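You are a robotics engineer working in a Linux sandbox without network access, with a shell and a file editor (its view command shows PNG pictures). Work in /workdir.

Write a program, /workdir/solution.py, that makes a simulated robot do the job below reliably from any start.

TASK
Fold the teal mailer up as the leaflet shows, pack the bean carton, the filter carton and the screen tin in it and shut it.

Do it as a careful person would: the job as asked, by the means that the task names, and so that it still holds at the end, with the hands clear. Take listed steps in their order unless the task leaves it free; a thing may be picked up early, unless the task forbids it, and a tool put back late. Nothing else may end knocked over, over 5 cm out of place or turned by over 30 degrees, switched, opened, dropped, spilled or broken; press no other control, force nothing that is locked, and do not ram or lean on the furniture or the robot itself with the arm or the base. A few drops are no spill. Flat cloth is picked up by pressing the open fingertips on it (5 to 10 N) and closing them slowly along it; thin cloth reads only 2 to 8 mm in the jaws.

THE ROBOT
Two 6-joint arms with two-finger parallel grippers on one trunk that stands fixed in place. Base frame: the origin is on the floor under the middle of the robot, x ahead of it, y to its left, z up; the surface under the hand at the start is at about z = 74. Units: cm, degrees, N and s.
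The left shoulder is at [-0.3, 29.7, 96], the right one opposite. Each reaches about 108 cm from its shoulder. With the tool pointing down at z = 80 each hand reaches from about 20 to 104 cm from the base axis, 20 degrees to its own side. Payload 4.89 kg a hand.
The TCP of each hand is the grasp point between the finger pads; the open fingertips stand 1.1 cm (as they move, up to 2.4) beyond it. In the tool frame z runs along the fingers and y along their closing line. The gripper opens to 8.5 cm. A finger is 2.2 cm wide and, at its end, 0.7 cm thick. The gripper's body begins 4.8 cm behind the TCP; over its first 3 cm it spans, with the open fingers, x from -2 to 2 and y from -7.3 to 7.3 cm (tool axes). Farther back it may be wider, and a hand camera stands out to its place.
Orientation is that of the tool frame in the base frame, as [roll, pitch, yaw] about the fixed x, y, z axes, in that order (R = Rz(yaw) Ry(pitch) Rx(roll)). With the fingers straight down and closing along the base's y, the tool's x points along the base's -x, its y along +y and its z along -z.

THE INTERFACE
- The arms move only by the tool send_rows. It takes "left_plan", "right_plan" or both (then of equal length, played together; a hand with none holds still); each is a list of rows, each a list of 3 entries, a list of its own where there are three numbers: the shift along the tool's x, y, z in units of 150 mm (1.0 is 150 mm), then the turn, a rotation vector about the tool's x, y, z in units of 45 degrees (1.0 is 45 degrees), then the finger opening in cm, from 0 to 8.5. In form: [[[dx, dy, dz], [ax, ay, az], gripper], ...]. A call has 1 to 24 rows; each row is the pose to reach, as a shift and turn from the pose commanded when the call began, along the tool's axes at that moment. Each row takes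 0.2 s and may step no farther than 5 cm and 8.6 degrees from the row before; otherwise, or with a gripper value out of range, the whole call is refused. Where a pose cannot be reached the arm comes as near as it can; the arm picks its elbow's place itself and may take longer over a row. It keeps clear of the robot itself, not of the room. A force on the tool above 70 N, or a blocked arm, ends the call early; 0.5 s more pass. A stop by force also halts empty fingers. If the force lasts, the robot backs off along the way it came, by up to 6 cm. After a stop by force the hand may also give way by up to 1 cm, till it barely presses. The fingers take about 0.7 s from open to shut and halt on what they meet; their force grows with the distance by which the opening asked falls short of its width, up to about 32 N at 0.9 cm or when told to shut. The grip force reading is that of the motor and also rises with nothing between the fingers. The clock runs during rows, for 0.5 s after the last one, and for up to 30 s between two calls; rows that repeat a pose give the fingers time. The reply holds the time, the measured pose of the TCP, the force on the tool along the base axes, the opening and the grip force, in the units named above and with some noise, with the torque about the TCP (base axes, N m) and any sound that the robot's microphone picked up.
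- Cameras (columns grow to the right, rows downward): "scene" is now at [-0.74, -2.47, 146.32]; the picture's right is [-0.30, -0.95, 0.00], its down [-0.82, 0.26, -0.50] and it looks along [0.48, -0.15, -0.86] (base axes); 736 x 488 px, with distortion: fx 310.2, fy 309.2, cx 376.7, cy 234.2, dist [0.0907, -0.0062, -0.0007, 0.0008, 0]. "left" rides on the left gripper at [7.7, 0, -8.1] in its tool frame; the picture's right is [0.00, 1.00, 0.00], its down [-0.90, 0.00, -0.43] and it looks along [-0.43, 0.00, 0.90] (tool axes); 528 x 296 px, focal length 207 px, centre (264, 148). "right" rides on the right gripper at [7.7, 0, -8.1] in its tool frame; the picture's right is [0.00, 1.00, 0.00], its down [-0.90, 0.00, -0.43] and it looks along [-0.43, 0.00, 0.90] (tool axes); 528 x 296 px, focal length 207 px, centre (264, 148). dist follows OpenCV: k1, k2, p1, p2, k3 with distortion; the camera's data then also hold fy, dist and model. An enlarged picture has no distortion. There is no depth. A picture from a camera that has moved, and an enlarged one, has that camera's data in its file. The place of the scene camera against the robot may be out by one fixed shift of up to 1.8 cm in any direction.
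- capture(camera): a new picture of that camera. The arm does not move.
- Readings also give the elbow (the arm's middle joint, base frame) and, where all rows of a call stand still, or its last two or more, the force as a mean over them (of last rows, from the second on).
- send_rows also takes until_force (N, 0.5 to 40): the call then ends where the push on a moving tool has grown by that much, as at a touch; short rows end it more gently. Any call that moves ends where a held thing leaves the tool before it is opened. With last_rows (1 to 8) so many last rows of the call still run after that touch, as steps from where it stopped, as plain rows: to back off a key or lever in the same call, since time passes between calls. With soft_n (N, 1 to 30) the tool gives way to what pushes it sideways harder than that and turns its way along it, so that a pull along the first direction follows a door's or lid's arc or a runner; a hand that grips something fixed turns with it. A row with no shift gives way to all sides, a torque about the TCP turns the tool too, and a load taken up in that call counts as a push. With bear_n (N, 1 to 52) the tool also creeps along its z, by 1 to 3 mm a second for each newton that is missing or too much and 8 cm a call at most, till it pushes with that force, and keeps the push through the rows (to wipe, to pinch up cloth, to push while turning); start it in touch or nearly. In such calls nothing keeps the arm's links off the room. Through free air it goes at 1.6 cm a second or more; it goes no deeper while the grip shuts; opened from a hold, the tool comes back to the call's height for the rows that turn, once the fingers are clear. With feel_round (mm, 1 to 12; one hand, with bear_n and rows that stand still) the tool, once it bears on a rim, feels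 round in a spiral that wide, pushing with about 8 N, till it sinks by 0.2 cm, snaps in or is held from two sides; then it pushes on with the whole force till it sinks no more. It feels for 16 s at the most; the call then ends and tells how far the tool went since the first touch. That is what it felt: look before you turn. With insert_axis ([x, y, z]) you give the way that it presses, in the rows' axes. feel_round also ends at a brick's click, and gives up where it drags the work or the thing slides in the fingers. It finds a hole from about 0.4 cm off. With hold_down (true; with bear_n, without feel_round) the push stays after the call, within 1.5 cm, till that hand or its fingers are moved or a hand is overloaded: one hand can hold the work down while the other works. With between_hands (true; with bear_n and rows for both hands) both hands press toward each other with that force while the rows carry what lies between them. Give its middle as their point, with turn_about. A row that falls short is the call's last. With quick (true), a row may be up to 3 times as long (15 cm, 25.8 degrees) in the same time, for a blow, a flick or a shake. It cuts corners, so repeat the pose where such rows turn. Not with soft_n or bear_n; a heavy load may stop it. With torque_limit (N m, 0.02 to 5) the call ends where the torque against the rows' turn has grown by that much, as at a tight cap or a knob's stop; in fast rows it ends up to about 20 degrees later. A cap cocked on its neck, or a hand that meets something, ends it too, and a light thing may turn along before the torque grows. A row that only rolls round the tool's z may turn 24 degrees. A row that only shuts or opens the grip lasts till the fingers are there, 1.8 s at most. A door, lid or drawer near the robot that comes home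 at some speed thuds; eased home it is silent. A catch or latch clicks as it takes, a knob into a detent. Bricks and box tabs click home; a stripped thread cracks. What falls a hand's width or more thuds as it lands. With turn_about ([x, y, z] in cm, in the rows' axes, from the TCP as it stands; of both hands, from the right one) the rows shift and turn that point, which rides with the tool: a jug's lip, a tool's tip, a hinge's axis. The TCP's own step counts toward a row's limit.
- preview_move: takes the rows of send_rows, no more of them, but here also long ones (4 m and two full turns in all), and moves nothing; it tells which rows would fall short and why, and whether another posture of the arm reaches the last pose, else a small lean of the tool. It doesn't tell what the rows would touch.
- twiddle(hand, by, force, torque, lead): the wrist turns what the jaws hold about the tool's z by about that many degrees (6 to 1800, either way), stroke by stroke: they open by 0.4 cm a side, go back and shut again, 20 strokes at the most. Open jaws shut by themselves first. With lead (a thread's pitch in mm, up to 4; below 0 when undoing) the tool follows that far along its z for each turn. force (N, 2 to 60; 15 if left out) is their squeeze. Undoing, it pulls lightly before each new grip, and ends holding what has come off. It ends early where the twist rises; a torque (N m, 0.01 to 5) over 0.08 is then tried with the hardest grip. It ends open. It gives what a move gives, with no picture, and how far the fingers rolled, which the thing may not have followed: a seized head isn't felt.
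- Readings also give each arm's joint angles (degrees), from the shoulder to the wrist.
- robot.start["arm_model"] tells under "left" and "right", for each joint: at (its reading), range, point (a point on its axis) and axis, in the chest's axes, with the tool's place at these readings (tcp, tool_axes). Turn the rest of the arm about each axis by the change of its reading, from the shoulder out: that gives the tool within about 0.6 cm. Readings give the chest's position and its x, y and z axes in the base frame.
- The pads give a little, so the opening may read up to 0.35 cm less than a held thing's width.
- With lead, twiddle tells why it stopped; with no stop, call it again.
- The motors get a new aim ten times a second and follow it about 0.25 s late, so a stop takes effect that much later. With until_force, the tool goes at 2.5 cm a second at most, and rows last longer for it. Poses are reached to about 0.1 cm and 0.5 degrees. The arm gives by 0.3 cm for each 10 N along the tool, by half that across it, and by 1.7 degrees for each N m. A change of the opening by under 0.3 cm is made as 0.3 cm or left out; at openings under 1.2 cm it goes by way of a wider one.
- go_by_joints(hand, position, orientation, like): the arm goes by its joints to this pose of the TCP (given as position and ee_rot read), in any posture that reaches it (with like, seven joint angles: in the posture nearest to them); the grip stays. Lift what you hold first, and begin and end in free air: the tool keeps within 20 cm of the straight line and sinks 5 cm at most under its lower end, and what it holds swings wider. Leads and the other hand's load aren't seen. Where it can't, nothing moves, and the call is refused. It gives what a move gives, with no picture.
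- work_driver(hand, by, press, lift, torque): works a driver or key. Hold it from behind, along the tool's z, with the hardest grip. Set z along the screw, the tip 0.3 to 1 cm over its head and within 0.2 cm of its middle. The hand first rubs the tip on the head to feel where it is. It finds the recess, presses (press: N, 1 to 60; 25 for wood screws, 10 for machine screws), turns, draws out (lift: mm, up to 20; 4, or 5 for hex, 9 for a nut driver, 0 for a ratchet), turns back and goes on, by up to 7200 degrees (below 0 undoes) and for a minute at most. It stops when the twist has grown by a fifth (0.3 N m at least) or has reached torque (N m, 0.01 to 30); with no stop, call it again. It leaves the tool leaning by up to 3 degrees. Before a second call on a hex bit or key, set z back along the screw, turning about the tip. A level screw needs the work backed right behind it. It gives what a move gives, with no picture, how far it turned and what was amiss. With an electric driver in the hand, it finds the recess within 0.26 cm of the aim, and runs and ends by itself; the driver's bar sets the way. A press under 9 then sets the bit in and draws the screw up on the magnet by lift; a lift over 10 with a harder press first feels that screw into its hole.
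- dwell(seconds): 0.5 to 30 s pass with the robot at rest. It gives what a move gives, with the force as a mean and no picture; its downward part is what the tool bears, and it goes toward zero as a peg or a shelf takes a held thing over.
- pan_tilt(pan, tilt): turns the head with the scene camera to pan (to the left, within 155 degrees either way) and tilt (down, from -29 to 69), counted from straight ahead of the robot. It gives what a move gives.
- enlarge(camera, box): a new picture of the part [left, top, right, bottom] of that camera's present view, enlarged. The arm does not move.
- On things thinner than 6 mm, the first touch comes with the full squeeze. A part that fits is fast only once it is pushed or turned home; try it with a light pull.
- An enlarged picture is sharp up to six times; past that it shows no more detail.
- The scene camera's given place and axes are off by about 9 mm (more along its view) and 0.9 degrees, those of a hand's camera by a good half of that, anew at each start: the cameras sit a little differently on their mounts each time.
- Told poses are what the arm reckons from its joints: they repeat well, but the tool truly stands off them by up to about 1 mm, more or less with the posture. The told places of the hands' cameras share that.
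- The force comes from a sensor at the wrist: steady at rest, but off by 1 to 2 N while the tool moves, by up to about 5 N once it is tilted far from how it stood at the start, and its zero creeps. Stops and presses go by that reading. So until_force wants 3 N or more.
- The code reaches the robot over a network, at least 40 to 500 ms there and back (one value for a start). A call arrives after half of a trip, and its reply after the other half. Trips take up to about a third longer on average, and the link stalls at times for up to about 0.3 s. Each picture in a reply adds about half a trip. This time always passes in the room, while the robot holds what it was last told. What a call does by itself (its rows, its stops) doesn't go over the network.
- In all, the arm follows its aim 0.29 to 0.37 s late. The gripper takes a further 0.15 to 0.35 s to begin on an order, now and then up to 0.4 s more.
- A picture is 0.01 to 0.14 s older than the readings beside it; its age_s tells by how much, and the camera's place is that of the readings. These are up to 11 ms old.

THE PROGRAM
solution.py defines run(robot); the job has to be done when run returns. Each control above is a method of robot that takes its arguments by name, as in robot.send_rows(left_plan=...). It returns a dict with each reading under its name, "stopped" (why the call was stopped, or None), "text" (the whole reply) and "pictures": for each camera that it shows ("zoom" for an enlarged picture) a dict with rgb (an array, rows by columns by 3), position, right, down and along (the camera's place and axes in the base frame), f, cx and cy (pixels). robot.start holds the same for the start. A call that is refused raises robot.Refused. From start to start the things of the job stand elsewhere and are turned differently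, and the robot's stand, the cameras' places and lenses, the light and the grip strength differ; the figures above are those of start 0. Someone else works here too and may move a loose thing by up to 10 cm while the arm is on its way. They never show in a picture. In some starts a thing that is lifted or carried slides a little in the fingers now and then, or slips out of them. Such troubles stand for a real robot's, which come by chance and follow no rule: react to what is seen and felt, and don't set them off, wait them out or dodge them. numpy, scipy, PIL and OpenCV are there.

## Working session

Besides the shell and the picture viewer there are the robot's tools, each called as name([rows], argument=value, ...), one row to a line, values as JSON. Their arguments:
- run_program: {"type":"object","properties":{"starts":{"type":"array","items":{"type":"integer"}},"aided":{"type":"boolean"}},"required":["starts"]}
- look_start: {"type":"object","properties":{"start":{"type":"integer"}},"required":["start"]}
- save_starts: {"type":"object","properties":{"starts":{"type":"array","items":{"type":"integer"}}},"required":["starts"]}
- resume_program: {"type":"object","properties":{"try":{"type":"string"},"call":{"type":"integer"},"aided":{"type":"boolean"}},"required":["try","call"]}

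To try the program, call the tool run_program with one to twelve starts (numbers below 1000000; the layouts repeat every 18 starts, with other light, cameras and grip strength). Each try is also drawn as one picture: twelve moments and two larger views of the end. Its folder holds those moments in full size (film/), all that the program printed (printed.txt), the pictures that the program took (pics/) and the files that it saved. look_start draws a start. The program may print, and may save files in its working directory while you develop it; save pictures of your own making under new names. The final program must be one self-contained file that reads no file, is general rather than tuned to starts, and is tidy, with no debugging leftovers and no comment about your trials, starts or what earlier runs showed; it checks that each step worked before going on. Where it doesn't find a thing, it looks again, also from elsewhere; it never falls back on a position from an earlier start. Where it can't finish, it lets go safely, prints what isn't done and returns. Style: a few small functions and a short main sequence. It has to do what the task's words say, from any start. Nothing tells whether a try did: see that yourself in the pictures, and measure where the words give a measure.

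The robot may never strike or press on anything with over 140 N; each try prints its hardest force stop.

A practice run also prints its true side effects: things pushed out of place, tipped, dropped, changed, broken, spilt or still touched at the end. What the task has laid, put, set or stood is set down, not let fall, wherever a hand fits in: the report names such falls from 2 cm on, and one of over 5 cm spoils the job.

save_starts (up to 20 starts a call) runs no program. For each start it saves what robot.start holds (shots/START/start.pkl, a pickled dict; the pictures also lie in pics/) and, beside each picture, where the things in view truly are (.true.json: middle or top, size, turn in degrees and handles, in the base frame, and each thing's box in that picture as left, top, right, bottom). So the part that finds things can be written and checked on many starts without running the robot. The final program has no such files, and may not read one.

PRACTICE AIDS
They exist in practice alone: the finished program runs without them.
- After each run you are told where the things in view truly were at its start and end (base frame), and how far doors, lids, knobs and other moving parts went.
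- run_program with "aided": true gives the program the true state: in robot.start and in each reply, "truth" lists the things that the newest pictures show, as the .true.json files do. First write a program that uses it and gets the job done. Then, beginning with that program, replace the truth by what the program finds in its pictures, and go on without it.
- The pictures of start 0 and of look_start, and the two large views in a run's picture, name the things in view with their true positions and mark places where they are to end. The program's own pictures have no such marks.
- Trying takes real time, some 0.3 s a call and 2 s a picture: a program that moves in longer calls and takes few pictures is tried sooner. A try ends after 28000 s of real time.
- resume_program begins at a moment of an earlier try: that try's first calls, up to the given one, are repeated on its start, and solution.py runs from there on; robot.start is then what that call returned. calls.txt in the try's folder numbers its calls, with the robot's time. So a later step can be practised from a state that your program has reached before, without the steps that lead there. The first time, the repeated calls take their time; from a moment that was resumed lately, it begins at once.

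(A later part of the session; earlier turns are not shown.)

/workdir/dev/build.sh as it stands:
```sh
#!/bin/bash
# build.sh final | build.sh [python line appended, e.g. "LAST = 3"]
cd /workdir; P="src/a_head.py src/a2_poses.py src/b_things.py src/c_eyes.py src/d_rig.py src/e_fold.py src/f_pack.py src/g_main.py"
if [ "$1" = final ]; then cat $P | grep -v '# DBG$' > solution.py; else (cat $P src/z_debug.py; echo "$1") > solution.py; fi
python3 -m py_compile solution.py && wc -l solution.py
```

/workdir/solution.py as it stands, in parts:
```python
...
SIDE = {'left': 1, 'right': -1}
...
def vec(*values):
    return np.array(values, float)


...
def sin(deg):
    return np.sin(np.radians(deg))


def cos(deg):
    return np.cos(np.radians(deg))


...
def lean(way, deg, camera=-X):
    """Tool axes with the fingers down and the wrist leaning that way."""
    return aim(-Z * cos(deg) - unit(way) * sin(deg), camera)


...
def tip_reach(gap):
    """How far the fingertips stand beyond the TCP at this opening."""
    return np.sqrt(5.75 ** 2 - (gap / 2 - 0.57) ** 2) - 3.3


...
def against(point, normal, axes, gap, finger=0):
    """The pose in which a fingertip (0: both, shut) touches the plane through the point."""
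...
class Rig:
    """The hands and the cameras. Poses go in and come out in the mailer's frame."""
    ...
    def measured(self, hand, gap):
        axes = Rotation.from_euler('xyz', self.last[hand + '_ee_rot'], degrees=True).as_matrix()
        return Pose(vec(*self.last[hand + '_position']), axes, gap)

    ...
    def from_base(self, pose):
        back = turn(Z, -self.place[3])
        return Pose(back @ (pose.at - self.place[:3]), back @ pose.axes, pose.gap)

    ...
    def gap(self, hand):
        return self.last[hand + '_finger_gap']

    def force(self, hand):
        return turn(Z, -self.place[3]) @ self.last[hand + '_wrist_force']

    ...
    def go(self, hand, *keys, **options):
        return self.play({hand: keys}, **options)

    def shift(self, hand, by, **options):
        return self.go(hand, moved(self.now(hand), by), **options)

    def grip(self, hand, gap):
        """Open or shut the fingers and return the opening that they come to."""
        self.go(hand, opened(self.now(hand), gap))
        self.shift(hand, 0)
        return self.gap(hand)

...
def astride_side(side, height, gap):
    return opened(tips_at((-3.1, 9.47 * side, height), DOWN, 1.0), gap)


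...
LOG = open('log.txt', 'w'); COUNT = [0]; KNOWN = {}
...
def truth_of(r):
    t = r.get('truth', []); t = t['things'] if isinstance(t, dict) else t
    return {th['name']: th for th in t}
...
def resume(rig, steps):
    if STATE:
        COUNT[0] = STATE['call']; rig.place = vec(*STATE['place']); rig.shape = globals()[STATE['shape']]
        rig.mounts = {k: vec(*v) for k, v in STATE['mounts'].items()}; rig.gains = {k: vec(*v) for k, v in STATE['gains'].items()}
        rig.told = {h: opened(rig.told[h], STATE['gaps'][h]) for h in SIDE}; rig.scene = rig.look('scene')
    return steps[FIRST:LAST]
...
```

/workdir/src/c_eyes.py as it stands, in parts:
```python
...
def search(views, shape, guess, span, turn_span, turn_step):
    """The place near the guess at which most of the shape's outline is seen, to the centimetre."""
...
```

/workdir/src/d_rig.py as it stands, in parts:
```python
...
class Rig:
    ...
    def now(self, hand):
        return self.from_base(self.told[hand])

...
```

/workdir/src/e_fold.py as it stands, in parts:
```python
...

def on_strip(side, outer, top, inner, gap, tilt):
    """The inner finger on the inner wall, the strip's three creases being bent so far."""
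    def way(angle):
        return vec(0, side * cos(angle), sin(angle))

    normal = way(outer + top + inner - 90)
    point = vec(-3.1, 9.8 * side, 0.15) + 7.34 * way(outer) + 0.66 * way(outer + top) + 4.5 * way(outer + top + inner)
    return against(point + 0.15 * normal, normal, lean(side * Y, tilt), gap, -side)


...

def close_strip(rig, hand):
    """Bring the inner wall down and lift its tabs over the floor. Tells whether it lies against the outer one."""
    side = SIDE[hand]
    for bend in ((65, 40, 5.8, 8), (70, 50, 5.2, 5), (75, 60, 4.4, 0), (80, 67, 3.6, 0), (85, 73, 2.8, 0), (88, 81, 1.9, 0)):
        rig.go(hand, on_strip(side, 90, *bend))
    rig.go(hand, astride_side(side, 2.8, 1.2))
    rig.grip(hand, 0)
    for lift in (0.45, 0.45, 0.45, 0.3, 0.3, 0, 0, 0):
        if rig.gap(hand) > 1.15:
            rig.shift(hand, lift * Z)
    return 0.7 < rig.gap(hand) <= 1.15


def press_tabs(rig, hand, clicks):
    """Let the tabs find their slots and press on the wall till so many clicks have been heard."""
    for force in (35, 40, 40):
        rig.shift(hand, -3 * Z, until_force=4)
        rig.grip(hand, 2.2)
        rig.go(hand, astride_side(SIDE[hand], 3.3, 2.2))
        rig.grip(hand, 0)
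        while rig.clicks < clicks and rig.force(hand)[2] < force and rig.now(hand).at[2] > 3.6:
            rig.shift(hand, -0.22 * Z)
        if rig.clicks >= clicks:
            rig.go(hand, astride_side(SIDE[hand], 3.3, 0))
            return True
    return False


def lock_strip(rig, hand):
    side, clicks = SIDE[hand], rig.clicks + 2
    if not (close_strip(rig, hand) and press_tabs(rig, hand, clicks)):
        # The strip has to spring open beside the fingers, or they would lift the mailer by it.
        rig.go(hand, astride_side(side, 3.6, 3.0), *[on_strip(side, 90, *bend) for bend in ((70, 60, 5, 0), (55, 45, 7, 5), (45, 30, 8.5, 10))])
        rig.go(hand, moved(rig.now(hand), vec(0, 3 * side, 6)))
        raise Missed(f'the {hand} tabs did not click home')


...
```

```bash
cd /workdir; cat > dev/lock.py <<'E'
import sys,re
# lock.py run r|l : the lock phases, one line per attempt
for run in sys.argv[2:]:
  side=sys.argv[1]; out=[]
  for l in open(f'/workdir/runs/{run}/log.txt'):
    if 'MISSED' in l and out: out.append('MISSED\n   ')
    m=re.match(rf'(\d+) t\d+ (close_strip|press_tabs):(\d+) {side} \[(.*?)\] F\[(.*?)\] g([\d.]+)',l)
    if m and float(m[6])<3.0:
        p=[float(v) for v in m[4].split()]; F=[float(v) for v in m[5].split()]; g=lambda k:(re.search(rf'\b{k}=(-?\d+)',l) or [0,'_'])[1]; t=re.search(r'\] -?\d+ t(\d+)',l)
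        s=f"{'P' if m[2][0]=='p' else ''}z{p[2]:.1f} F{F[2]:.0f} g{float(m[6]):.2f} {g(side+'wt')}/{g(side+'iw')}"+(f' t{t[1]}' if t and t[1]!='0' else '')+' CLICK'*l.count('click')
        if not out or out[-1].split()[2:]!=s.split()[2:] or abs(F[2])>6: out.append(s)
  print(run,side,'; '.join(out))
E
python3 dev/lock.py r 053_start{16,17,45,5,15,42,44,46}
```

```text
053_start16 r z3.8 F4 g2.75 99/53; z3.5 F5 g2.20 98/64; z3.5 F13 g2.11 97/66; z3.5 F13 g2.11 97/66; z3.5 F13 g2.11 96/67; z3.7 F-1 g2.09 94/70 t1; z4.2 F-2 g1.87 87/80 t1; z4.3 F-4 g1.85 85/82 t2; z4.7 F-4 g1.72 81/88 t2; z4.7 F-3 g1.67 81/88 t2; z4.7 F-3 g1.67 80/89 t2; MISSED
   ; z3.6 F1 g2.68 59/97; z3.2 F0 g1.76 65/104; z2.9 F2 g1.23 69/107; z2.9 F2 g0.97 69/111; z2.9 F2 g0.92 69/111; Pz2.9 F0 g2.29 66/98; Pz3.3 F-2 g2.29 66/98 t1; Pz3.3 F-0 g0.92 69/111 t1; Pz2.9 F10 g0.92 69/111; Pz2.9 F15 g0.92 69/111; Pz2.9 F20 g0.92 69/111; Pz2.9 F23 g0.92 69/111; Pz2.6 F24 g0.92 69/111; Pz2.5 F24 g0.92 70/110; Pz2.2 F24 g0.92 70/110; Pz1.5 F-0 g0.92 80/101; Pz1.7 F-1 g2.24 78/101; Pz3.5 F-0 g0.97 79/102; Pz3.5 F12 g0.97 79/102; Pz3.5 F15 g0.97 79/102; Pz3.5 F18 g0.97 79/102; Pz3.5 F24 g0.97 79/102; Pz3.5 F27 g0.97 79/101; Pz3.5 F31 g0.97 80/100 CLICK CLICK; Pz3.5 F-1 g0.97 80/100; MISSED
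   
053_start17 r z3.6 F1 g2.84 97/56; z3.3 F4 g2.24 97/65; z3.4 F13 g2.20 97/66; z3.4 F13 g2.20 97/66; z3.4 F13 g2.16 96/66; z3.4 F3 g2.16 96/67; z3.6 F-0 g2.12 94/69 t1; z4.2 F-1 g1.92 86/80 t2; z4.4 F-2 g1.88 85/82 t2; z4.6 F-2 g1.76 82/86 t2; z4.6 F-2 g1.76 82/87 t2; MISSED
   ; z3.6 F1 g2.88 83/71; z3.3 F3 g2.00 88/78; z3.1 F8 g1.84 82/86; z3.1 F8 g1.76 80/89; z3.1 F10 g1.76 79/90; z3.2 F1 g1.60 75/96; z3.6 F-0 g0.92 69/111; Pz3.2 F0 g2.28 71/92; Pz3.3 F0 g0.92 69/111; Pz3.3 F7 g0.92 70/111; Pz3.3 F10 g0.92 70/110; Pz3.3 F15 g0.92 70/110; Pz3.2 F18 g0.96 79/101; Pz3.0 F21 g0.96 80/100 CLICK CLICK; Pz3.3 F0 g0.96 80/100; MISSED
   ; MISSED
   
053_start45 r z3.6 F3 g2.68 98/57; z3.6 F-0 g2.76 98/57; z3.4 F6 g2.16 97/66; z3.5 F15 g2.04 93/71; z3.5 F16 g2.04 92/72; z3.5 F15 g2.04 92/72; z3.5 F3 g2.00 91/73; z3.7 F0 g1.96 89/76 t1; z4.1 F-1 g1.72 81/88 t2; z4.4 F-2 g1.64 78/92 t2; z4.5 F-3 g1.56 76/95 t3; z4.6 F-3 g1.52 76/96 t3; z4.6 F-3 g1.48 75/97 t3; MISSED
   ; z3.5 F1 g2.56 56/102; z3.2 F1 g1.96 62/105; z2.9 F1 g0.96 66/114; z2.9 F1 g0.92 66/114; Pz2.9 F1 g2.24 63/102; Pz3.3 F-0 g2.24 63/102 t1; Pz3.3 F1 g0.92 66/114 t1; Pz3.0 F8 g0.92 66/114 t1; Pz3.0 F13 g0.92 66/114; Pz2.9 F17 g0.92 66/114; Pz2.9 F22 g0.92 66/114; Pz2.9 F27 g0.92 66/114; Pz2.9 F34 g0.92 66/114; Pz2.9 F39 g0.92 66/114; Pz2.9 F2 g0.92 67/113; Pz2.9 F0 g2.24 63/102; Pz3.3 F-0 g2.24 63/102 t1; Pz3.3 F0 g0.92 66/114 t1; Pz3.0 F7 g0.92 66/114; Pz2.9 F12 g0.92 66/114; Pz2.9 F17 g0.92 66/114; Pz2.9 F24 g0.92 66/114; Pz2.9 F29 g0.92 66/114; Pz2.9 F34 g0.92 66/114; Pz2.9 F39 g0.92 66/114; Pz2.9 F43 g0.92 67/113; Pz2.8 F0 g0.92 68/112; Pz2.9 F1 g2.24 63/101; Pz3.4 F-1 g2.28 63/101 t1; Pz3.4 F0 g0.92 66/114; Pz3.1 F0 g0.92 66/114 t1; Pz2.9 F5 g0.92 66/114; Pz2.9 F10 g0.92 66/114; Pz2.9 F15 g0.92 66/114; Pz2.9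 F21 g0.92 66/114; Pz2.9 F24 g0.92 66/114; Pz2.9 F31 g0.92 66/114; Pz2.9 F36 g0.92 66/114; Pz2.9 F40 g0.92 66/114; MISSED
   ; z3.6 F1 g2.80 56/99; z3.2 F2 g1.84 62/106; z2.9 F3 g0.96 67/113; z2.9 F4 g0.92 67/113; Pz2.9 F1 g2.24 63/102; Pz3.2 F-1 g2.24 63/102 t1; Pz3.2 F0 g0.92 66/114 t1; Pz2.9 F8 g0.92 66/114 t1; Pz2.9 F12 g0.92 66/114 t1; Pz2.9 F17 g0.92 66/114; Pz2.9 F22 g0.92 66/114; Pz2.9 F27 g0.92 66/114; Pz2.9 F34 g0.92 66/114; Pz2.9 F39 g0.92 66/114; Pz2.9 F0 g2.24 63/102; Pz3.3 F-1 g2.24 63/102 t1; Pz3.2 F0 g0.92 68/112 t1; Pz2.9 F10 g0.92 68/112 t1; Pz2.9 F15 g0.92 68/112 t1; Pz2.9 F19 g0.92 68/112; Pz2.9 F24 g0.92 68/112; Pz2.9 F29 g0.92 68/112; Pz2.9 F34 g0.92 68/112; Pz2.9 F38 g0.92 68/112; Pz2.9 F43 g0.92 68/112; Pz2.9 F1 g0.92 69/111; Pz2.9 F0 g2.24 64/101; Pz3.3 F-1 g2.24 63/101 t1; Pz3.3 F-1 g0.92 65/115 t1; Pz3.1 F0 g0.92 65/114 t1; Pz2.9 F2 g0.92 66/114 t1; Pz2.9 F8 g0.92 66/114 t1; Pz2.9 F12 g0.92 66/114; Pz2.9 F18 g0.92 66/114; Pz2.9 F23 g0.92 66/114; Pz2.9 F28 g0.92 66/114; Pz2.8 F31 g0.92 68/112; Pz2.6 F32 g0.96 69/111; Pz2.5 F32 g0.96 70/111; MISSED
   
053_start5 r z3.6 F3 g2.77 98/56; z3.4 F5 g2.16 95/68; z3.4 F13 g1.88 85/82; z3.4 F14 g1.79 83/85; z3.4 F13 g1.76 82/87; z3.4 F5 g0.95 69/111; Pz3.4 F1 g0.92 69/111; Pz3.5 F0 g2.24 72/92; Pz3.4 F1 g2.24 73/91; Pz3.3 F-0 g0.95 70/110; Pz3.3 F-1 g0.92 70/110; Pz3.3 F9 g0.92 70/110; Pz3.3 F16 g0.92 70/110; Pz3.3 F20 g0.92 70/110; Pz3.3 F24 g0.92 71/109; Pz3.2 F28 g0.95 75/105; Pz3.2 F32 g0.95 80/100 CLICK CLICK; Pz3.2 F0 g0.95 81/99
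053_start15 r z3.6 F2 g2.68 98/57; z3.4 F5 g2.16 96/67; z3.4 F14 g2.00 90/75; z3.4 F14 g2.00 90/76; z3.4 F14 g2.00 89/76; z3.4 F5 g2.00 89/77; z3.6 F0 g1.92 87/80 t1; z4.1 F-1 g1.56 77/94 t2; z4.3 F-2 g1.43 74/99 t2; z4.7 F-0 g0.91 69/111 t1; Pz3.6 F0 g2.24 70/92; Pz3.4 F2 g2.24 73/91; Pz3.4 F2 g0.96 69/111; Pz3.4 F2 g0.91 69/111; Pz3.4 F7 g0.91 69/111; Pz3.4 F12 g0.91 69/111; Pz3.4 F17 g0.91 69/111; Pz3.4 F21 g0.91 69/111; Pz3.4 F26 g0.91 69/111; Pz3.4 F34 g0.91 69/111; Pz3.4 F38 g0.91 70/111; Pz3.4 F1 g0.91 70/110; Pz3.4 F-0 g2.21 69/110; Pz3.3 F0 g0.96 71/109; Pz3.3 F10 g0.96 71/109; Pz3.3 F16 g0.96 71/109; Pz3.3 F23 g0.96 71/109; Pz3.3 F28 g0.91 71/109; Pz3.3 F32 g0.91 71/109; Pz3.3 F36 g0.91 71/109; Pz3.3 F43 g0.96 72/108; Pz3.0 F0 g0.96 84/97 CLICK CLICK; Pz3.2 F0 g2.24 83/96; Pz3.4 F-1 g0.96 84/97
053_start42 r z3.6 F1 g2.70 98/58; z3.4 F5 g2.17 96/67; z3.4 F13 g2.01 90/76; z3.5 F13 g2.01 89/76; z3.4 F13 g1.98 89/77; z3.5 F3 g1.98 88/78; z3.8 F1 g1.60 77/94 t1; z4.1 F-1 g1.33 72/103 t1; z4.4 F-1 g0.91 69/111 t1; Pz3.6 F1 g0.91 70/111; Pz3.6 F1 g2.24 71/92; Pz3.4 F1 g2.24 74/90; Pz3.4 F1 g0.95 69/111; Pz3.4 F7 g0.95 69/111; Pz3.4 F12 g0.95 69/111; Pz3.4 F18 g0.91 70/111; Pz3.4 F22 g0.91 70/110; Pz3.4 F28 g0.91 70/110; Pz3.4 F34 g0.91 70/110; Pz3.4 F39 g0.91 70/110; Pz3.3 F1 g0.91 71/109; Pz3.4 F0 g2.20 75/104; Pz3.4 F-0 g2.20 76/104; Pz3.2 F0 g0.95 76/104; Pz3.2 F10 g0.95 76/104; Pz3.2 F13 g0.95 76/104; Pz3.2 F17 g0.95 76/104; Pz3.2 F26 g0.95 76/104; Pz3.2 F31 g0.95 77/104; Pz3.2 F39 g0.95 77/103; Pz3.2 F43 g0.95 78/102; Pz3.2 F0 g0.95 79/102; Pz3.2 F0 g2.20 79/100; Pz3.2 F-0 g0.95 79/101; Pz3.2 F10 g0.95 79/101; Pz3.2 F16 g0.95 79/101; Pz3.2 F19 g0.95 79/101; Pz3.2 F26 g0.95 79/101; Pz3.2 F30 g0.95 80/101; Pz3.2 F35 g0.95 80/101 CLICK CLICK; Pz3.2 F0 g0.95 80/101
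053_start44 r z3.6 F2 g2.73 98/56; z3.3 F3 g2.17 94/69; z3.3 F12 g1.99 88/78; z3.3 F14 g1.96 88/78; z3.3 F13 g1.96 87/80; z3.3 F3 g1.89 85/82; z3.6 F-1 g0.94 70/111; Pz3.5 F0 g0.91 70/110; Pz3.5 F0 g2.27 70/93; Pz3.4 F1 g2.27 73/90; Pz3.3 F0 g0.94 69/111; Pz3.3 F8 g0.94 69/111; Pz3.3 F16 g0.94 69/111; Pz3.2 F18 g0.94 70/110; Pz3.0 F18 g0.94 70/110; Pz3.0 F20 g0.91 70/110; Pz3.0 F26 g0.91 70/110; Pz3.0 F31 g0.91 70/110; Pz3.0 F37 g0.91 72/108; Pz2.9 F-0 g0.94 80/100 CLICK CLICK; Pz2.9 F0 g2.20 80/99; Pz3.3 F-1 g0.94 81/100
053_start46 r z3.7 F3 g2.74 98/56; z3.5 F4 g2.16 97/66; z3.5 F14 g2.09 94/70; z3.5 F15 g2.09 94/70; z3.5 F14 g2.09 93/71; z3.5 F3 g2.05 92/72; z3.8 F-1 g0.94 69/111; Pz3.8 F-1 g2.27 72/90; Pz3.3 F1 g2.27 75/89; Pz3.3 F-0 g0.97 70/110; Pz3.3 F12 g0.97 70/110; Pz3.3 F17 g0.97 71/109; Pz3.2 F20 g0.97 80/101; Pz3.1 F22 g0.97 80/100 CLICK CLICK; Pz3.2 F-0 g0.97 80/100
```

```bash
cd /workdir; python3 dev/lock.py l 053_start{16,17,5,15,42,44,46}
```

```text
053_start16 l z3.6 F4 g2.79 99/54; z3.3 F4 g2.20 98/64; z3.3 F14 g2.16 96/67; z3.3 F15 g2.16 96/67; z3.3 F18 g2.16 96/68; z3.3 F5 g2.11 95/68; z3.7 F-1 g1.96 89/77 t1; z4.0 F-3 g1.80 83/86 t2; z4.3 F-4 g1.67 80/90 t2; z4.6 F-5 g1.56 76/95 t3; z4.6 F-5 g1.56 76/96 t3; z4.6 F-5 g1.52 76/96 t3; MISSED
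   ; z3.6 F-1 g2.84 78/76; z3.4 F3 g1.96 83/83; z3.3 F14 g1.72 80/89; z3.3 F14 g1.65 78/93; z3.3 F14 g1.65 78/93; z3.4 F0 g1.56 75/96; z3.7 F-2 g0.92 70/110 t1; Pz3.4 F0 g0.92 71/109; Pz3.4 F-0 g2.24 77/102; Pz3.4 F-0 g2.24 78/102; Pz3.3 F-0 g2.24 78/101; Pz3.3 F-1 g0.97 79/101; Pz3.3 F11 g0.97 79/101; Pz3.3 F13 g0.97 79/101; Pz3.2 F23 g0.97 80/101 CLICK CLICK; Pz3.2 F-1 g0.97 80/101
053_start17 l z3.7 F2 g2.88 98/54; z3.3 F4 g2.20 98/64; z3.3 F12 g2.20 98/65; z3.3 F12 g2.16 97/65; z3.3 F11 g2.16 97/66; z3.7 F-2 g2.00 90/74 t1; z4.1 F-2 g1.80 83/85 t2; z4.4 F-3 g1.68 80/90 t2; z4.6 F-4 g1.56 76/95 t3; z4.6 F-4 g1.56 76/96 t3; z4.6 F-4 g1.52 76/96 t3; MISSED
   ; z3.6 F-0 g2.80 79/76; z3.2 F0 g1.96 82/85; z3.1 F7 g1.76 79/90; z3.1 F8 g1.64 77/94; z3.1 F8 g1.64 76/95; z3.2 F-1 g0.92 72/108; Pz3.2 F0 g0.92 73/108; Pz3.2 F-0 g2.24 78/101; Pz3.3 F-0 g0.96 80/100; Pz3.2 F11 g0.96 80/100 CLICK CLICK; Pz3.2 F0 g0.96 80/100; MISSED
   
053_start5 l z3.7 F4 g2.77 99/54; z3.5 F8 g2.13 98/65; z3.5 F16 g1.96 90/76; z3.5 F15 g1.93 89/77; z3.5 F14 g1.93 88/78; z3.5 F6 g1.88 86/80; z3.6 F1 g0.92 70/110; Pz3.7 F0 g2.21 78/101; Pz3.3 F0 g2.21 79/101; Pz3.3 F0 g0.95 80/100 CLICK CLICK; Pz3.3 F0 g0.95 80/100
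053_start15 l z3.6 F1 g2.81 99/54; z3.4 F4 g2.21 98/64; z3.4 F13 g2.00 91/74; z3.4 F16 g2.00 90/75; z3.4 F18 g2.00 90/76; z3.4 F3 g1.95 89/77; z3.8 F0 g1.27 71/104; z4.1 F-3 g0.91 70/110 t1; Pz3.6 F1 g0.91 72/109; Pz3.7 F0 g2.24 79/101; Pz3.7 F1 g2.24 79/100; Pz3.3 F1 g0.96 80/100 CLICK CLICK; Pz3.3 F0 g0.96 80/100
053_start42 l z3.6 F3 g2.85 98/55; z3.4 F8 g2.17 98/64; z3.4 F19 g2.05 92/72; z3.4 F22 g2.01 90/75; z3.4 F17 g1.98 90/76; z3.4 F6 g1.98 89/77; z3.6 F2 g1.79 83/85 t1; z4.1 F-1 g1.56 76/95 t2; z4.3 F-5 g0.95 70/110 t2; Pz3.6 F3 g0.91 72/108; Pz3.6 F1 g2.24 78/101; Pz3.3 F0 g2.24 79/101; Pz3.3 F0 g0.95 80/100 CLICK CLICK; Pz3.3 F0 g0.95 80/100
053_start44 l z3.7 F3 g2.52 98/57; z3.6 F9 g2.13 98/64; z3.6 F19 g2.03 95/68; z3.6 F20 g2.03 95/68; z3.6 F23 g2.03 94/69; z3.6 F9 g1.99 93/71; z3.8 F0 g1.93 90/76; z4.2 F-2 g0.91 70/110 t1; Pz3.9 F-0 g0.91 71/109; Pz3.9 F0 g2.24 79/101; Pz3.9 F-0 g2.24 79/100; Pz3.3 F1 g0.94 80/100 CLICK CLICK; Pz3.3 F0 g0.94 80/100
053_start46 l z3.7 F3 g2.84 98/54; z3.4 F6 g2.16 98/65; z3.4 F17 g2.05 92/73; z3.4 F16 g2.05 91/74; z3.4 F16 g2.02 91/74; z3.4 F4 g2.02 90/75; z3.7 F0 g0.94 72/109; Pz3.6 F2 g0.94 72/108; Pz3.7 F1 g2.23 79/100; Pz3.3 F1 g0.97 80/100 CLICK CLICK; Pz3.3 F1 g0.97 80/100
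```

```bash
cd /workdir; cat > dev/x_head.py <<'E'

# ---- experiment harness
def xtrace(rig, control, arguments):
    COUNT[0] += 1; r = rig.last; h = XH; s = h
    t = truth_of(r); g = lambda n: t.get('teal mailer ' + n, {}).get('now', '_')
    p = rig.from_base(rig.measured(h, 0)); tip = p.at + p.axes[:, 2] * tip_reach(min(8.5, max(0, rig.gap(h)))); F = rig.force(h)
    if control in ('send_rows', 'dwell'):
        print(f"{COUNT[0]} {TAG[0]} y{abs(tip[1]):.2f} z{tip[2]:.2f} F{F[1] * SIDE[h]:.0f},{F[2]:.0f} g{rig.gap(h):.2f} {g(s + ' outer wall')}/{g(s + ' wall top')}/{g(s + ' inner wall')} f{g('front wall')} b{g('back wall')} t{t.get('teal mailer', {}).get('tilt')}" + ' CLICK' * r['text'].count('click') + (' STOP' if r['stopped'] else ''), file=LOG, flush=True); TAG[0] = ''
trace = xtrace; TAG = ['']
def tag(s): TAG[0] = s
def run(robot):
    rig = Rig(robot); resume(rig, [])
    try:
        experiment(rig, XH)
    except Missed as why:
        print('MISSED', why, file=LOG, flush=True)
E
cat > dev/xbuild.py <<'E'
# xbuild.py run hand expfile : build solution.py that resumes just before the first lock of that hand
import sys,re,json,subprocess
run,hand,exp=sys.argv[1:4]; st=None; place=None
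for l in open(f'/workdir/runs/{run}/log.txt'):
    if l.startswith('STATE'): st=json.loads(l[6:])
    m=re.match(r'# \d+ mailer \[(.*?)\]',l)
    if m: place=[float(v) for v in m[1].split()]
    m=re.match(rf'(\d+) t\d+ close_strip:\d+ {hand[0]} ',l)
    if m: call=int(m[1])-1; break
st.update(call=call,place=place,gaps={'left':3.2,'right':5.8} if hand=='right' else {'left':5.8,'right':0.0})
subprocess.run(['/workdir/dev/build.sh',f"STATE={st}; XH='{hand}'\n"+open('/workdir/dev/x_head.py').read()+open(exp).read()])
print(run,'call',call)
E
cat > dev/e1.py <<'E'
def on_strip(side, outer, top, inner, gap, tilt, down=4.5):
    def way(angle):
        return vec(0, side * cos(angle), sin(angle))
    normal = way(outer + top + inner - 90)
    point = vec(-3.1, 9.8 * side, 0.15) + 7.34 * way(outer) + 0.66 * way(outer + top) + down * way(outer + top + inner)
    return against(point + 0.15 * normal, normal, lean(side * Y, tilt), gap, -side)
def experiment(rig, hand):
    side = SIDE[hand]
    for bend in ((65, 40, 5.8, 8), (70, 50, 5.6, 5, 5), (75, 60, 5.3, 0, 5.7), (80, 67, 4.4, 0, 6.1), (85, 73, 3.3, 0, 6.2), (88, 81, 2.1, 0, 6.2)):
        rig.go(hand, on_strip(side, 90, *bend))
    tag('astride'); rig.go(hand, astride_side(side, 1.2, 1.2))
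    rig.grip(hand, 0)
    for lift in (0.45, 0.45, 0.45, 0.3, 0.3, 0):
        if rig.gap(hand) > 1.15:
            tag('lift'); rig.shift(hand, lift * Z)
    tag('down'); rig.shift(hand, -3 * Z, until_force=4)
    tag('loose'); rig.grip(hand, 1.3)
    tag('palm'); rig.go(hand, astride_side(side, 0.2, 1.3), until_force=4)
    for _ in range(3): rig.shift(hand, -0.15 * Z)
    tag('shut'); rig.grip(hand, 0)
E
python3 dev/xbuild.py 053_start45 right dev/e1.py
```

```text
1121 solution.py
053_start45 call 119
```

resume_program(try="053_start45", call=119, aided=true)

```text
start 45: the program ran to its end; ended at 301 s after 19 calls; force stops 0; side effects: gift box left dust is still touched; gift box right side is still touched; gift box right roll is still touched; gift box right inner is still touched; picture: runs/054_start45/film.png
truly, at the start (base frame, cm): teal mailer middle [37.0, 11.6, 74.1], turned -82.0 degrees; bean carton middle [50.0, -21.1, 74.9], turned 169.0 degrees; teal mailer inside top [37.4, 11.7, 74.3], turned -82.0 degrees; filter carton middle [47.6, -30.1, 74.8], turned 164.0 degrees; screen tin middle [34.4, -24.4, 74.8], turned -154.0 degrees; brew glass middle [60.1, -38.5, 79.0], turned -90.0 degrees; coffee flask middle [50.1, -38.6, 77.9], turned -90.0 degrees; water tank middle [60.1, -47.7, 79.6], turned -90.0 degrees; glass rack middle [60.1, -43.1, 75.7], turned -90.0 degrees; teal mailer lid middle [55.7, 14.4, 74.1], turned to -0.0 degrees (shut 90.0, open 0.0); flask funnel middle [40.1, -38.6, 74.8], turned -90.0 degrees; teal mailer back wall middle [46.4, 13.0, 74.1], turned to -0.0 degrees (shut 90.0, open 0.0); drip sieve middle [50.1, -48.1, 74.7], turned -90.0 degrees; teal mailer right lid wing middle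 [57.4, 3.1, 74.1], turned to 0.0 degrees (shut 90.0, open 0.0); teal mailer tuck flap middle [64.6, 15.7, 74.1], turned to -0.0 degrees (shut 90.0, open 0.0); teal mailer left lid wing middle [54.0, 25.7, 74.1], turned to 0.0 degrees (shut 90.0, open 0.0)
truly, at the end (base frame, cm): teal mailer middle [45.7, 16.0, 74.3], turned -81.0 degrees; bean carton middle [50.0, -21.1, 74.9], turned 169.0 degrees; teal mailer inside top [46.1, 16.1, 74.5], turned -81.0 degrees; filter carton middle [47.6, -30.1, 74.8], turned 164.0 degrees; screen tin middle [34.4, -24.4, 74.8], turned -154.0 degrees; teal mailer right front ear middle [43.8, 6.1, 77.8], turned to 89.6 degrees (shut 90.0, open 0.0); teal mailer right outer wall middle [47.2, 6.3, 77.8], turned to 90.0 degrees (shut 90.0, open 0.0); teal mailer right inner wall middle [47.1, 6.9, 77.9], turned to 95.2 degrees (shut 90.0, open 0.0); teal mailer left lid wing middle [51.8, 28.4, 87.1], turned to 1.5 degrees (shut 90.0, open 0.0); teal mailer right wall top middle [47.2, 6.6, 81.5], turned to 85.2 degrees (shut 90.0, open 0.0); teal mailer right back ear middle [50.3, 7.1, 77.6], turned to 89.6 degrees (shut 90.0, open 0.0); teal mailer front wall middle [39.7, 15.0, 77.9], turned to 88.0 degrees (shut 90.0, open 0.0); teal mailer lid middle [53.7, 17.1, 86.9], turned to -24.9 degrees (shut 90.0, open 0.0); teal mailer back wall middle [51.4, 16.9, 78.0], turned to 91.0 degrees (shut 90.0, open 0.0); teal mailer tuck flap middle [57.4, 17.5, 95.1], turned to -1.1 degrees (shut 90.0, open 0.0); teal mailer left back ear middle [47.3, 26.5, 78.0], turned to 76.3 degrees (shut 90.0, open 0.0)
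truly, parts that move: teal mailer lid turns from 90 (shut) to 0 (open) degrees: -0 at the start, -63.3 to 29.2 on the way, -24.9 at the end; teal mailer back wall turns from 90 (shut) to 0 (open) degrees: -0 at the start, -0 to 147.2 on the way, 91 at the end; teal mailer right lid wing turns from 90 (shut) to 0 (open) degrees: 0 at the start, 0 to 1.4 on the way, 1.2 at the end; teal mailer tuck flap turns from 90 (shut) to 0 (open) degrees: -0 at the start, -1.4 to -0 on the way, -1.1 at the end; teal mailer left lid wing turns from 90 (shut) to 0 (open) degrees: 0 at the start, 0 to 6.8 on the way, 1.5 at the end; teal mailer left wall top turns from 90 (shut) to 0 (open) degrees: 0 at the start, 0 to 0.4 on the way, 0.4 at the end; teal mailer right wall top turns from 90 (shut) to 0 (open) degrees: 0 at the start, 0 to 99.1 on the way, 85.2 at the end; teal mailer left outer wall turns from 90 (shut) to 0 (open) degrees: -0 at the start, -0 to 8 on the way, 0.2 at the end
```

```bash
cd /workdir; cat $(ls -d runs/* | tail -1)/log.txt
```

```text
121  y8.04 z6.47 F1,3 g5.80 88.9/76.1/25.8 f87.3 b91.1 t0
122  y7.81 z5.26 F0,2 g5.80 90.3/89.6/25.0 f87.3 b91.0 t0
123  y7.82 z3.99 F-0,3 g5.32 90.3/99.1/30.8 f87.2 b91.1 t0
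124  y7.96 z2.73 F-1,2 g4.40 90.3/99.0/43.7 f87.2 b91.0 t0
125  y8.40 z1.93 F2,3 g3.36 90.3/98.2/57.6 f87.1 b91.0 t0
126  y8.66 z1.91 F-3,9 g2.40 89.2/90.6/74.3 f86.9 b91.0 t0
127 astride y9.35 z1.86 F1,17 g1.40 89.7/70.5/104.9 f86.9 b91.1 t0
128  y9.44 z1.62 F2,13 g0.92 90.0/69.1/110.9 f86.7 b91.1 t0
129  y9.44 z1.62 F2,11 g0.92 90.0/69.2/110.8 f86.7 b91.1 t0
130 down y9.44 z1.62 F-0,0 g0.92 90.0/69.4/110.7 f86.7 b91.0 t0 STOP
131 loose y9.41 z1.61 F0,0 g1.32 89.8/76.2/103.0 f86.7 b91.0 t0
132  y9.41 z1.61 F1,0 g1.32 89.8/76.7/102.6 f86.7 b91.0 t0
133 palm y9.45 z0.38 F0,4 g1.32 89.7/81.3/98.1 f87.2 b91.0 t0 CLICK CLICK
134  y9.41 z0.35 F-0,7 g1.32 89.9/81.3/98.1 f87.9 b91.0 t0
135  y9.42 z0.34 F-0,10 g1.32 89.9/81.3/98.0 f88.0 b91.0 t0
136  y9.41 z0.30 F-0,13 g1.32 89.8/83.9/95.5 f88.0 b91.0 t0
137 shut y9.51 z0.27 F3,12 g0.96 90.0/85.2/95.2 f88.0 b91.0 t1
138  y9.50 z0.28 F3,12 g0.96 90.0/85.2/95.2 f88.0 b91.0 t1
```

```bash
cd /workdir; python3 - <<'E'
s=open('src/e_fold.py').read()
s=s.replace('''def on_strip(side, outer, top, inner, gap, tilt):
    """The inner finger on the inner wall, the strip's three creases being bent so far."""''','''def on_strip(side, outer, top, inner, gap, tilt, down=4.5):
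    """The inner finger that far down the inner wall, the strip's three creases being bent so far."""''')
s=s.replace("+ 4.5 * way(outer + top + inner)","+ down * way(outer + top + inner)")
a=s.index('def close_strip'); b=s.index('def lock_strip')
s=s[:a]+'''def close_strip(rig, hand):
    """Bring the inner wall down and pinch it low, so that its tabs slide over the floor. Tells whether it closed."""
    side = SIDE[hand]
    for bend in ((65, 40, 5.8, 8), (70, 50, 5.6, 5, 5), (75, 60, 5.3, 0, 5.7), (80, 67, 4.4, 0, 6.1), (85, 73, 3.3, 0, 6.2), (88, 81, 2.1, 0, 6.2)):
        rig.go(hand, on_strip(side, 90, *bend))
    rig.go(hand, astride_side(side, 1.2, 1.3))
    rig.grip(hand, 0)
    for lift in (0.45, 0.45, 0.45, 0.3, 0, 0):
        if rig.gap(hand) > 1.15:
            rig.shift(hand, lift * Z)
    return 0.7 < rig.gap(hand) <= 1.15


def press_tabs(rig, hand, clicks):
    """Ease the pinch, so that the tabs drop into their slots, and press on the wall till so many clicks have been heard."""
    side = SIDE[hand]
    for gap in (1.3, 1.7, 1.3):
        rig.go(hand, astride_side(side, 1.4, 0))
        rig.grip(hand, gap)
        rig.go(hand, astride_side(side, 0.2, gap), until_force=4)
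        while rig.clicks < clicks and rig.force(hand)[2] < 20 and rig.now(hand).at[2] > 2.1:
            rig.shift(hand, -0.2 * Z)
        if rig.clicks < clicks:
            rig.grip(hand, 0)
            rig.grip(hand, gap)
        rig.go(hand, astride_side(side, 1.4, gap))
        if rig.clicks >= clicks:
            return True
    return False


'''+s[b:]
open('src/e_fold.py','w').write(s)
E
cat > dev/e2.py <<'E'
def experiment(rig, hand):
    lock_strip(rig, hand)
E
python3 dev/xbuild.py 053_start16 right dev/e2.py
```

```text
1106 solution.py
053_start16 call 119
```

```bash
cd /workdir; for r in 16 17 15 42; do grep -m1 -E "^[0-9]+ t[0-9]+ close_strip:[0-9]+ r" runs/053_start$r/log.txt | cut -c1-30; grep -m1 -E "^[0-9]+ t[0-9]+ close_strip:[0-9]+ l" runs/053_start$r/log.txt | cut -c1-30; done; grep -h "the held thing left" runs/053*/log.txt | sed -E 's/.*!! //' | sort | uniq -c | head -5; grep -h -E "click" runs/053_start45/log.txt runs/053_start5/log.txt | sed -E 's/^([0-9]+ t[0-9]+ [a-z_]+).*!! /\1 /' | head
```

```text
120 t284 close_strip:728 r [-3
219 t442 close_strip:728 l [-3
120 t266 close_strip:728 r [-3
202 t390 close_strip:728 l [-3
143 t294 close_strip:728 r [-3
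207 t370 close_strip:728 l [-3
120 t279 close_strip:728 r [-3
190 t374 close_strip:728 l [-2
      1 ['stopped in row 1 (left hand): the held thing left the tool; the commanded pose is now the measured one']
     11 ['stopped in row 1 (right hand): the held thing left the tool; the commanded pose is now the measured one']
      1 ['stopped in row 3 (left hand): the held thing left the tool; the commanded pose is now the measured one']
      2 ['stopped in row 3 (right hand): the held thing left the tool; the commanded pose is now the measured one']
# 139 MISSED the right tabs did not click home | fw=87 lbe=76 l=-27 rbe=90 rfe=90 riw=97 row=89 rwt=75 @[45.5, 15.5, 74.1] 11 t0
# 222 MISSED the right tabs did not click home | bw=90 lbe=76 l=-28 rbe=87 rfe=88 riw=64 row=50 rwt=35 @[43.7, 15.0, 74.1] 10 t0
# 304 MISSED the right tabs did not click home | fw=86 lbe=76 l=-28 rbe=87 rfe=88 riw=64 row=50 rwt=35 @[42.0, 14.4, 74.1] 9 t0
142 t340 press_tabs ['heard: click, click']
175 t397 press_tabs ['heard: click, click']
```

resume_program(try="053_start16", call=119, aided=true)

```text
start 16: the program ran to its end; ended at 307 s after 17 calls; force stops 0; side effects: gift box left dust is still touched; gift box right side is still touched; gift box flap is still touched; picture: runs/055_start16/film.png
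truly, at the start (base frame, cm): teal mailer middle [40.8, 27.4, 74.1], turned -87.0 degrees; bean carton middle [45.9, -11.8, 74.9], turned 1.0 degrees; teal mailer inside top [41.2, 27.4, 74.3], turned -87.0 degrees; filter carton middle [55.1, -2.0, 74.8], turned -93.0 degrees; screen tin middle [59.0, -12.3, 74.8], turned -34.0 degrees; teal mailer left lid wing middle [59.1, 39.9, 74.1], turned to 0.0 degrees (shut 90.0, open 0.0); teal mailer lid middle [59.7, 28.5, 74.1], turned to -0.0 degrees (shut 90.0, open 0.0); teal mailer left back ear middle [49.5, 40.1, 74.1], turned to 0.0 degrees (shut 90.0, open 0.0); teal mailer tuck flap middle [68.8, 29.0, 74.1], turned to -0.0 degrees (shut 90.0, open 0.0); brew glass middle [55.1, -28.5, 79.0], turned -90.0 degrees; teal mailer back wall middle [50.4, 28.0, 74.1], turned to -0.0 degrees (shut 90.0, open 0.0); mailer leaflet middle [84.4, 23.9, 87.3], turned -88.0 degrees; teal mailer right lid wing middle [60.4, 17.1, 74.1], turned to 0.0 degrees (shut 90.0, open 0.0); teal mailer left outer wall middle [40.1, 40.9, 74.1], turned to -0.0 degrees (shut 90.0, open 0.0); teal mailer left wall top middle [39.8, 44.9, 74.1], turned to 0.0 degrees (shut 90.0, open 0.0); coffee flask middle [45.1, -28.6, 77.9], turned -90.0 degrees
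truly, at the end (base frame, cm): teal mailer middle [45.4, 27.3, 74.2], turned -85.0 degrees; bean carton middle [45.9, -11.8, 74.9], turned 1.0 degrees; teal mailer inside top [45.8, 27.3, 74.3], turned -85.0 degrees; filter carton middle [55.1, -2.0, 74.8], turned -93.0 degrees; screen tin middle [59.0, -12.3, 74.8], turned -34.0 degrees; teal mailer right front ear middle [42.9, 17.5, 77.8], turned to 89.5 degrees (shut 90.0, open 0.0); teal mailer right inner wall middle [46.3, 18.2, 77.9], turned to 96.3 degrees (shut 90.0, open 0.0); teal mailer right outer wall middle [46.3, 17.5, 77.8], turned to 89.7 degrees (shut 90.0, open 0.0); teal mailer right wall top middle [46.3, 17.8, 81.5], turned to 83.1 degrees (shut 90.0, open 0.0); teal mailer left lid wing middle [52.5, 39.4, 86.7], turned to 1.5 degrees (shut 90.0, open 0.0); teal mailer right back ear middle [49.5, 18.1, 77.6], turned to 89.5 degrees (shut 90.0, open 0.0); teal mailer front wall middle [39.4, 26.7, 77.8], turned to 87.9 degrees (shut 90.0, open 0.0); teal mailer back wall middle [51.2, 27.8, 77.8], turned to 91.0 degrees (shut 90.0, open 0.0); teal mailer lid middle [53.6, 28.0, 86.6], turned to -26.6 degrees (shut 90.0, open 0.0); teal mailer tuck flap middle [57.5, 28.4, 94.8], turned to -0.5 degrees (shut 90.0, open 0.0); teal mailer right lid wing middle [54.6, 16.7, 86.6], turned to 1.0 degrees (shut 90.0, open 0.0)
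truly, parts that move: teal mailer left lid wing turns from 90 (shut) to 0 (open) degrees: 0 at the start, 0 to 7.2 on the way, 1.5 at the end; teal mailer lid turns from 90 (shut) to 0 (open) degrees: -0 at the start, -65.6 to 23.7 on the way, -26.6 at the end; teal mailer left back ear turns from 90 (shut) to 0 (open) degrees: 0 at the start, -28 to 136.6 on the way, 77.8 at the end; teal mailer tuck flap turns from 90 (shut) to 0 (open) degrees: -0 at the start, -0.5 to -0 on the way, -0.5 at the end; teal mailer back wall turns from 90 (shut) to 0 (open) degrees: -0 at the start, -0 to 147.3 on the way, 91 at the end; teal mailer right lid wing turns from 90 (shut) to 0 (open) degrees: 0 at the start, 0 to 1.1 on the way, 1 at the end; teal mailer left outer wall turns from 90 (shut) to 0 (open) degrees: -0 at the start, -0 to 8.3 on the way, 0.3 at the end; teal mailer left wall top turns from 90 (shut) to 0 (open) degrees: 0 at the start, 0 to 0.2 on the way, 0.2 at the end
```

```bash
cd /workdir; cat $(ls -d runs/* | tail -1)/log.txt | tail -n +4; python3 dev/xbuild.py 053_start17 right dev/e2.py
```

```text
124  y8.07 z2.76 F-1,1 g4.49 90.3/99.1/43.0 f87.6 b91.0 t0
125  y8.39 z2.10 F-0,2 g3.37 90.3/99.1/55.9 f87.6 b91.1 t0
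126  y8.83 z1.78 F-1,4 g2.60 89.4/94.2/69.3 f87.4 b91.1 t0
127  y9.24 z1.77 F-4,12 g2.31 89.2/86.5/80.0 f87.4 b91.0 t0
128  y9.25 z1.77 F-4,13 g2.29 89.2/86.0/80.7 f87.4 b91.0 t0
129  y9.27 z1.77 F-1,12 g2.24 89.2/85.2/81.8 f87.4 b91.0 t0
130  y9.35 z1.80 F-2,4 g2.09 89.2/81.0/87.9 f87.4 b91.0 t0
131  y9.51 z2.02 F-1,-1 g0.97 90.0/69.9/110.1 f87.0 b91.0 t0
132  y9.51 z1.88 F2,10 g0.97 90.0/71.4/108.7 f87.0 b91.1 t0
133  y9.51 z1.87 F0,-1 g1.28 89.7/78.4/101.0 f87.0 b91.0 t0
134  y9.51 z1.87 F0,-0 g1.28 89.7/78.8/100.6 f87.0 b91.0 t0
135  y9.49 z0.35 F-0,0 g1.28 89.7/83.1/96.3 f87.9 b91.0 t0 CLICK CLICK STOP
136  y9.47 z1.36 F-0,-2 g1.28 89.7/83.1/96.3 f87.9 b91.0 t0
1106 solution.py
053_start17 call 119
```

resume_program(try="053_start17", call=119, aided=true)

```text
start 17: the program ran to its end; ended at 336 s after 61 calls; force stops 0; side effects: gift box left dust is still touched; gift box flap is still touched; picture: runs/056_start17/film.png
truly, at the start (base frame, cm): teal mailer middle [42.7, 2.4, 74.1], turned -82.0 degrees; bean carton middle [39.8, -30.2, 74.9], turned -132.0 degrees; teal mailer inside top [43.1, 2.4, 74.3], turned -82.0 degrees; filter carton middle [58.1, -16.6, 74.8], turned -171.0 degrees; screen tin middle [62.2, -28.8, 74.8], turned -39.0 degrees; teal mailer tuck flap middle [70.4, 6.3, 74.1], turned to -0.0 degrees (shut 90.0, open 0.0); teal mailer lid middle [61.4, 5.1, 74.1], turned to -0.0 degrees (shut 90.0, open 0.0); teal mailer left lid wing middle [59.8, 16.4, 74.1], turned to 0.0 degrees (shut 90.0, open 0.0); water tank middle [60.1, -52.7, 79.6], turned -90.0 degrees; mailer leaflet middle [87.9, 7.6, 87.3], turned -90.0 degrees; brew glass middle [60.1, -43.5, 79.0], turned -90.0 degrees;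 teal mailer back wall middle [52.1, 3.7, 74.1], turned to -0.0 degrees (shut 90.0, open 0.0); teal mailer left back ear middle [50.3, 15.7, 74.1], turned to 0.0 degrees (shut 90.0, open 0.0); teal mailer right lid wing middle [63.0, -6.3, 74.1], turned to 0.0 degrees (shut 90.0, open 0.0); glass rack middle [60.1, -48.1, 75.7], turned -90.0 degrees; coffee flask middle [50.1, -43.6, 77.9], turned -90.0 degrees
truly, at the end (base frame, cm): teal mailer middle [45.2, 3.6, 74.2], turned -78.0 degrees; bean carton middle [39.8, -30.2, 74.9], turned -132.0 degrees; teal mailer inside top [45.6, 3.7, 74.3], turned -78.0 degrees; filter carton middle [59.7, -16.0, 74.8], turned -170.0 degrees; screen tin middle [62.2, -28.8, 74.8], turned -39.0 degrees; teal mailer left lid wing middle [51.1, 16.5, 86.5], turned to 1.4 degrees (shut 90.0, open 0.0); teal mailer right wall top middle [47.1, -5.7, 81.6], turned to 69.5 degrees (shut 90.0, open 0.0); teal mailer right lid wing middle [55.7, -5.9, 86.5], turned to 1.2 degrees (shut 90.0, open 0.0); teal mailer right front ear middle [43.7, -6.4, 77.8], turned to 89.6 degrees (shut 90.0, open 0.0); teal mailer right inner wall middle [47.0, -5.2, 78.1], turned to 108.3 degrees (shut 90.0, open 0.0); teal mailer right outer wall middle [47.1, -6.0, 77.8], turned to 89.8 degrees (shut 90.0, open 0.0); teal mailer tuck flap middle [57.7, 6.2, 94.4], turned to -0.6 degrees (shut 90.0, open 0.0); teal mailer lid middle [53.5, 5.3, 86.5], turned to -29.4 degrees (shut 90.0, open 0.0); teal mailer right back ear middle [50.2, -5.0, 77.6], turned to 89.6 degrees (shut 90.0, open 0.0); teal mailer left back ear middle [46.3, 14.1, 77.6], turned to 78.4 degrees (shut 90.0, open 0.0); teal mailer front wall middle [39.2, 2.4, 77.8], turned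 to 87.6 degrees (shut 90.0, open 0.0)
truly, parts that move: teal mailer tuck flap turns from 90 (shut) to 0 (open) degrees: -0 at the start, -0.6 to -0 on the way, -0.6 at the end; teal mailer lid turns from 90 (shut) to 0 (open) degrees: -0 at the start, -67.2 to 12.1 on the way, -29.4 at the end; teal mailer left lid wing turns from 90 (shut) to 0 (open) degrees: 0 at the start, 0 to 6.8 on the way, 1.4 at the end; teal mailer back wall turns from 90 (shut) to 0 (open) degrees: -0 at the start, -0 to 147 on the way, 91.1 at the end; teal mailer left back ear turns from 90 (shut) to 0 (open) degrees: 0 at the start, -27.9 to 136.3 on the way, 78.4 at the end; teal mailer right lid wing turns from 90 (shut) to 0 (open) degrees: 0 at the start, 0 to 1.4 on the way, 1.2 at the end; teal mailer left wall top turns from 90 (shut) to 0 (open) degrees: 0 at the start, 0 to 0.5 on the way, 0.4 at the end; teal mailer right outer wall turns from 90 (shut) to 0 (open) degrees: -0 at the start, -0 to 90.2 on the way, 89.8 at the end
```

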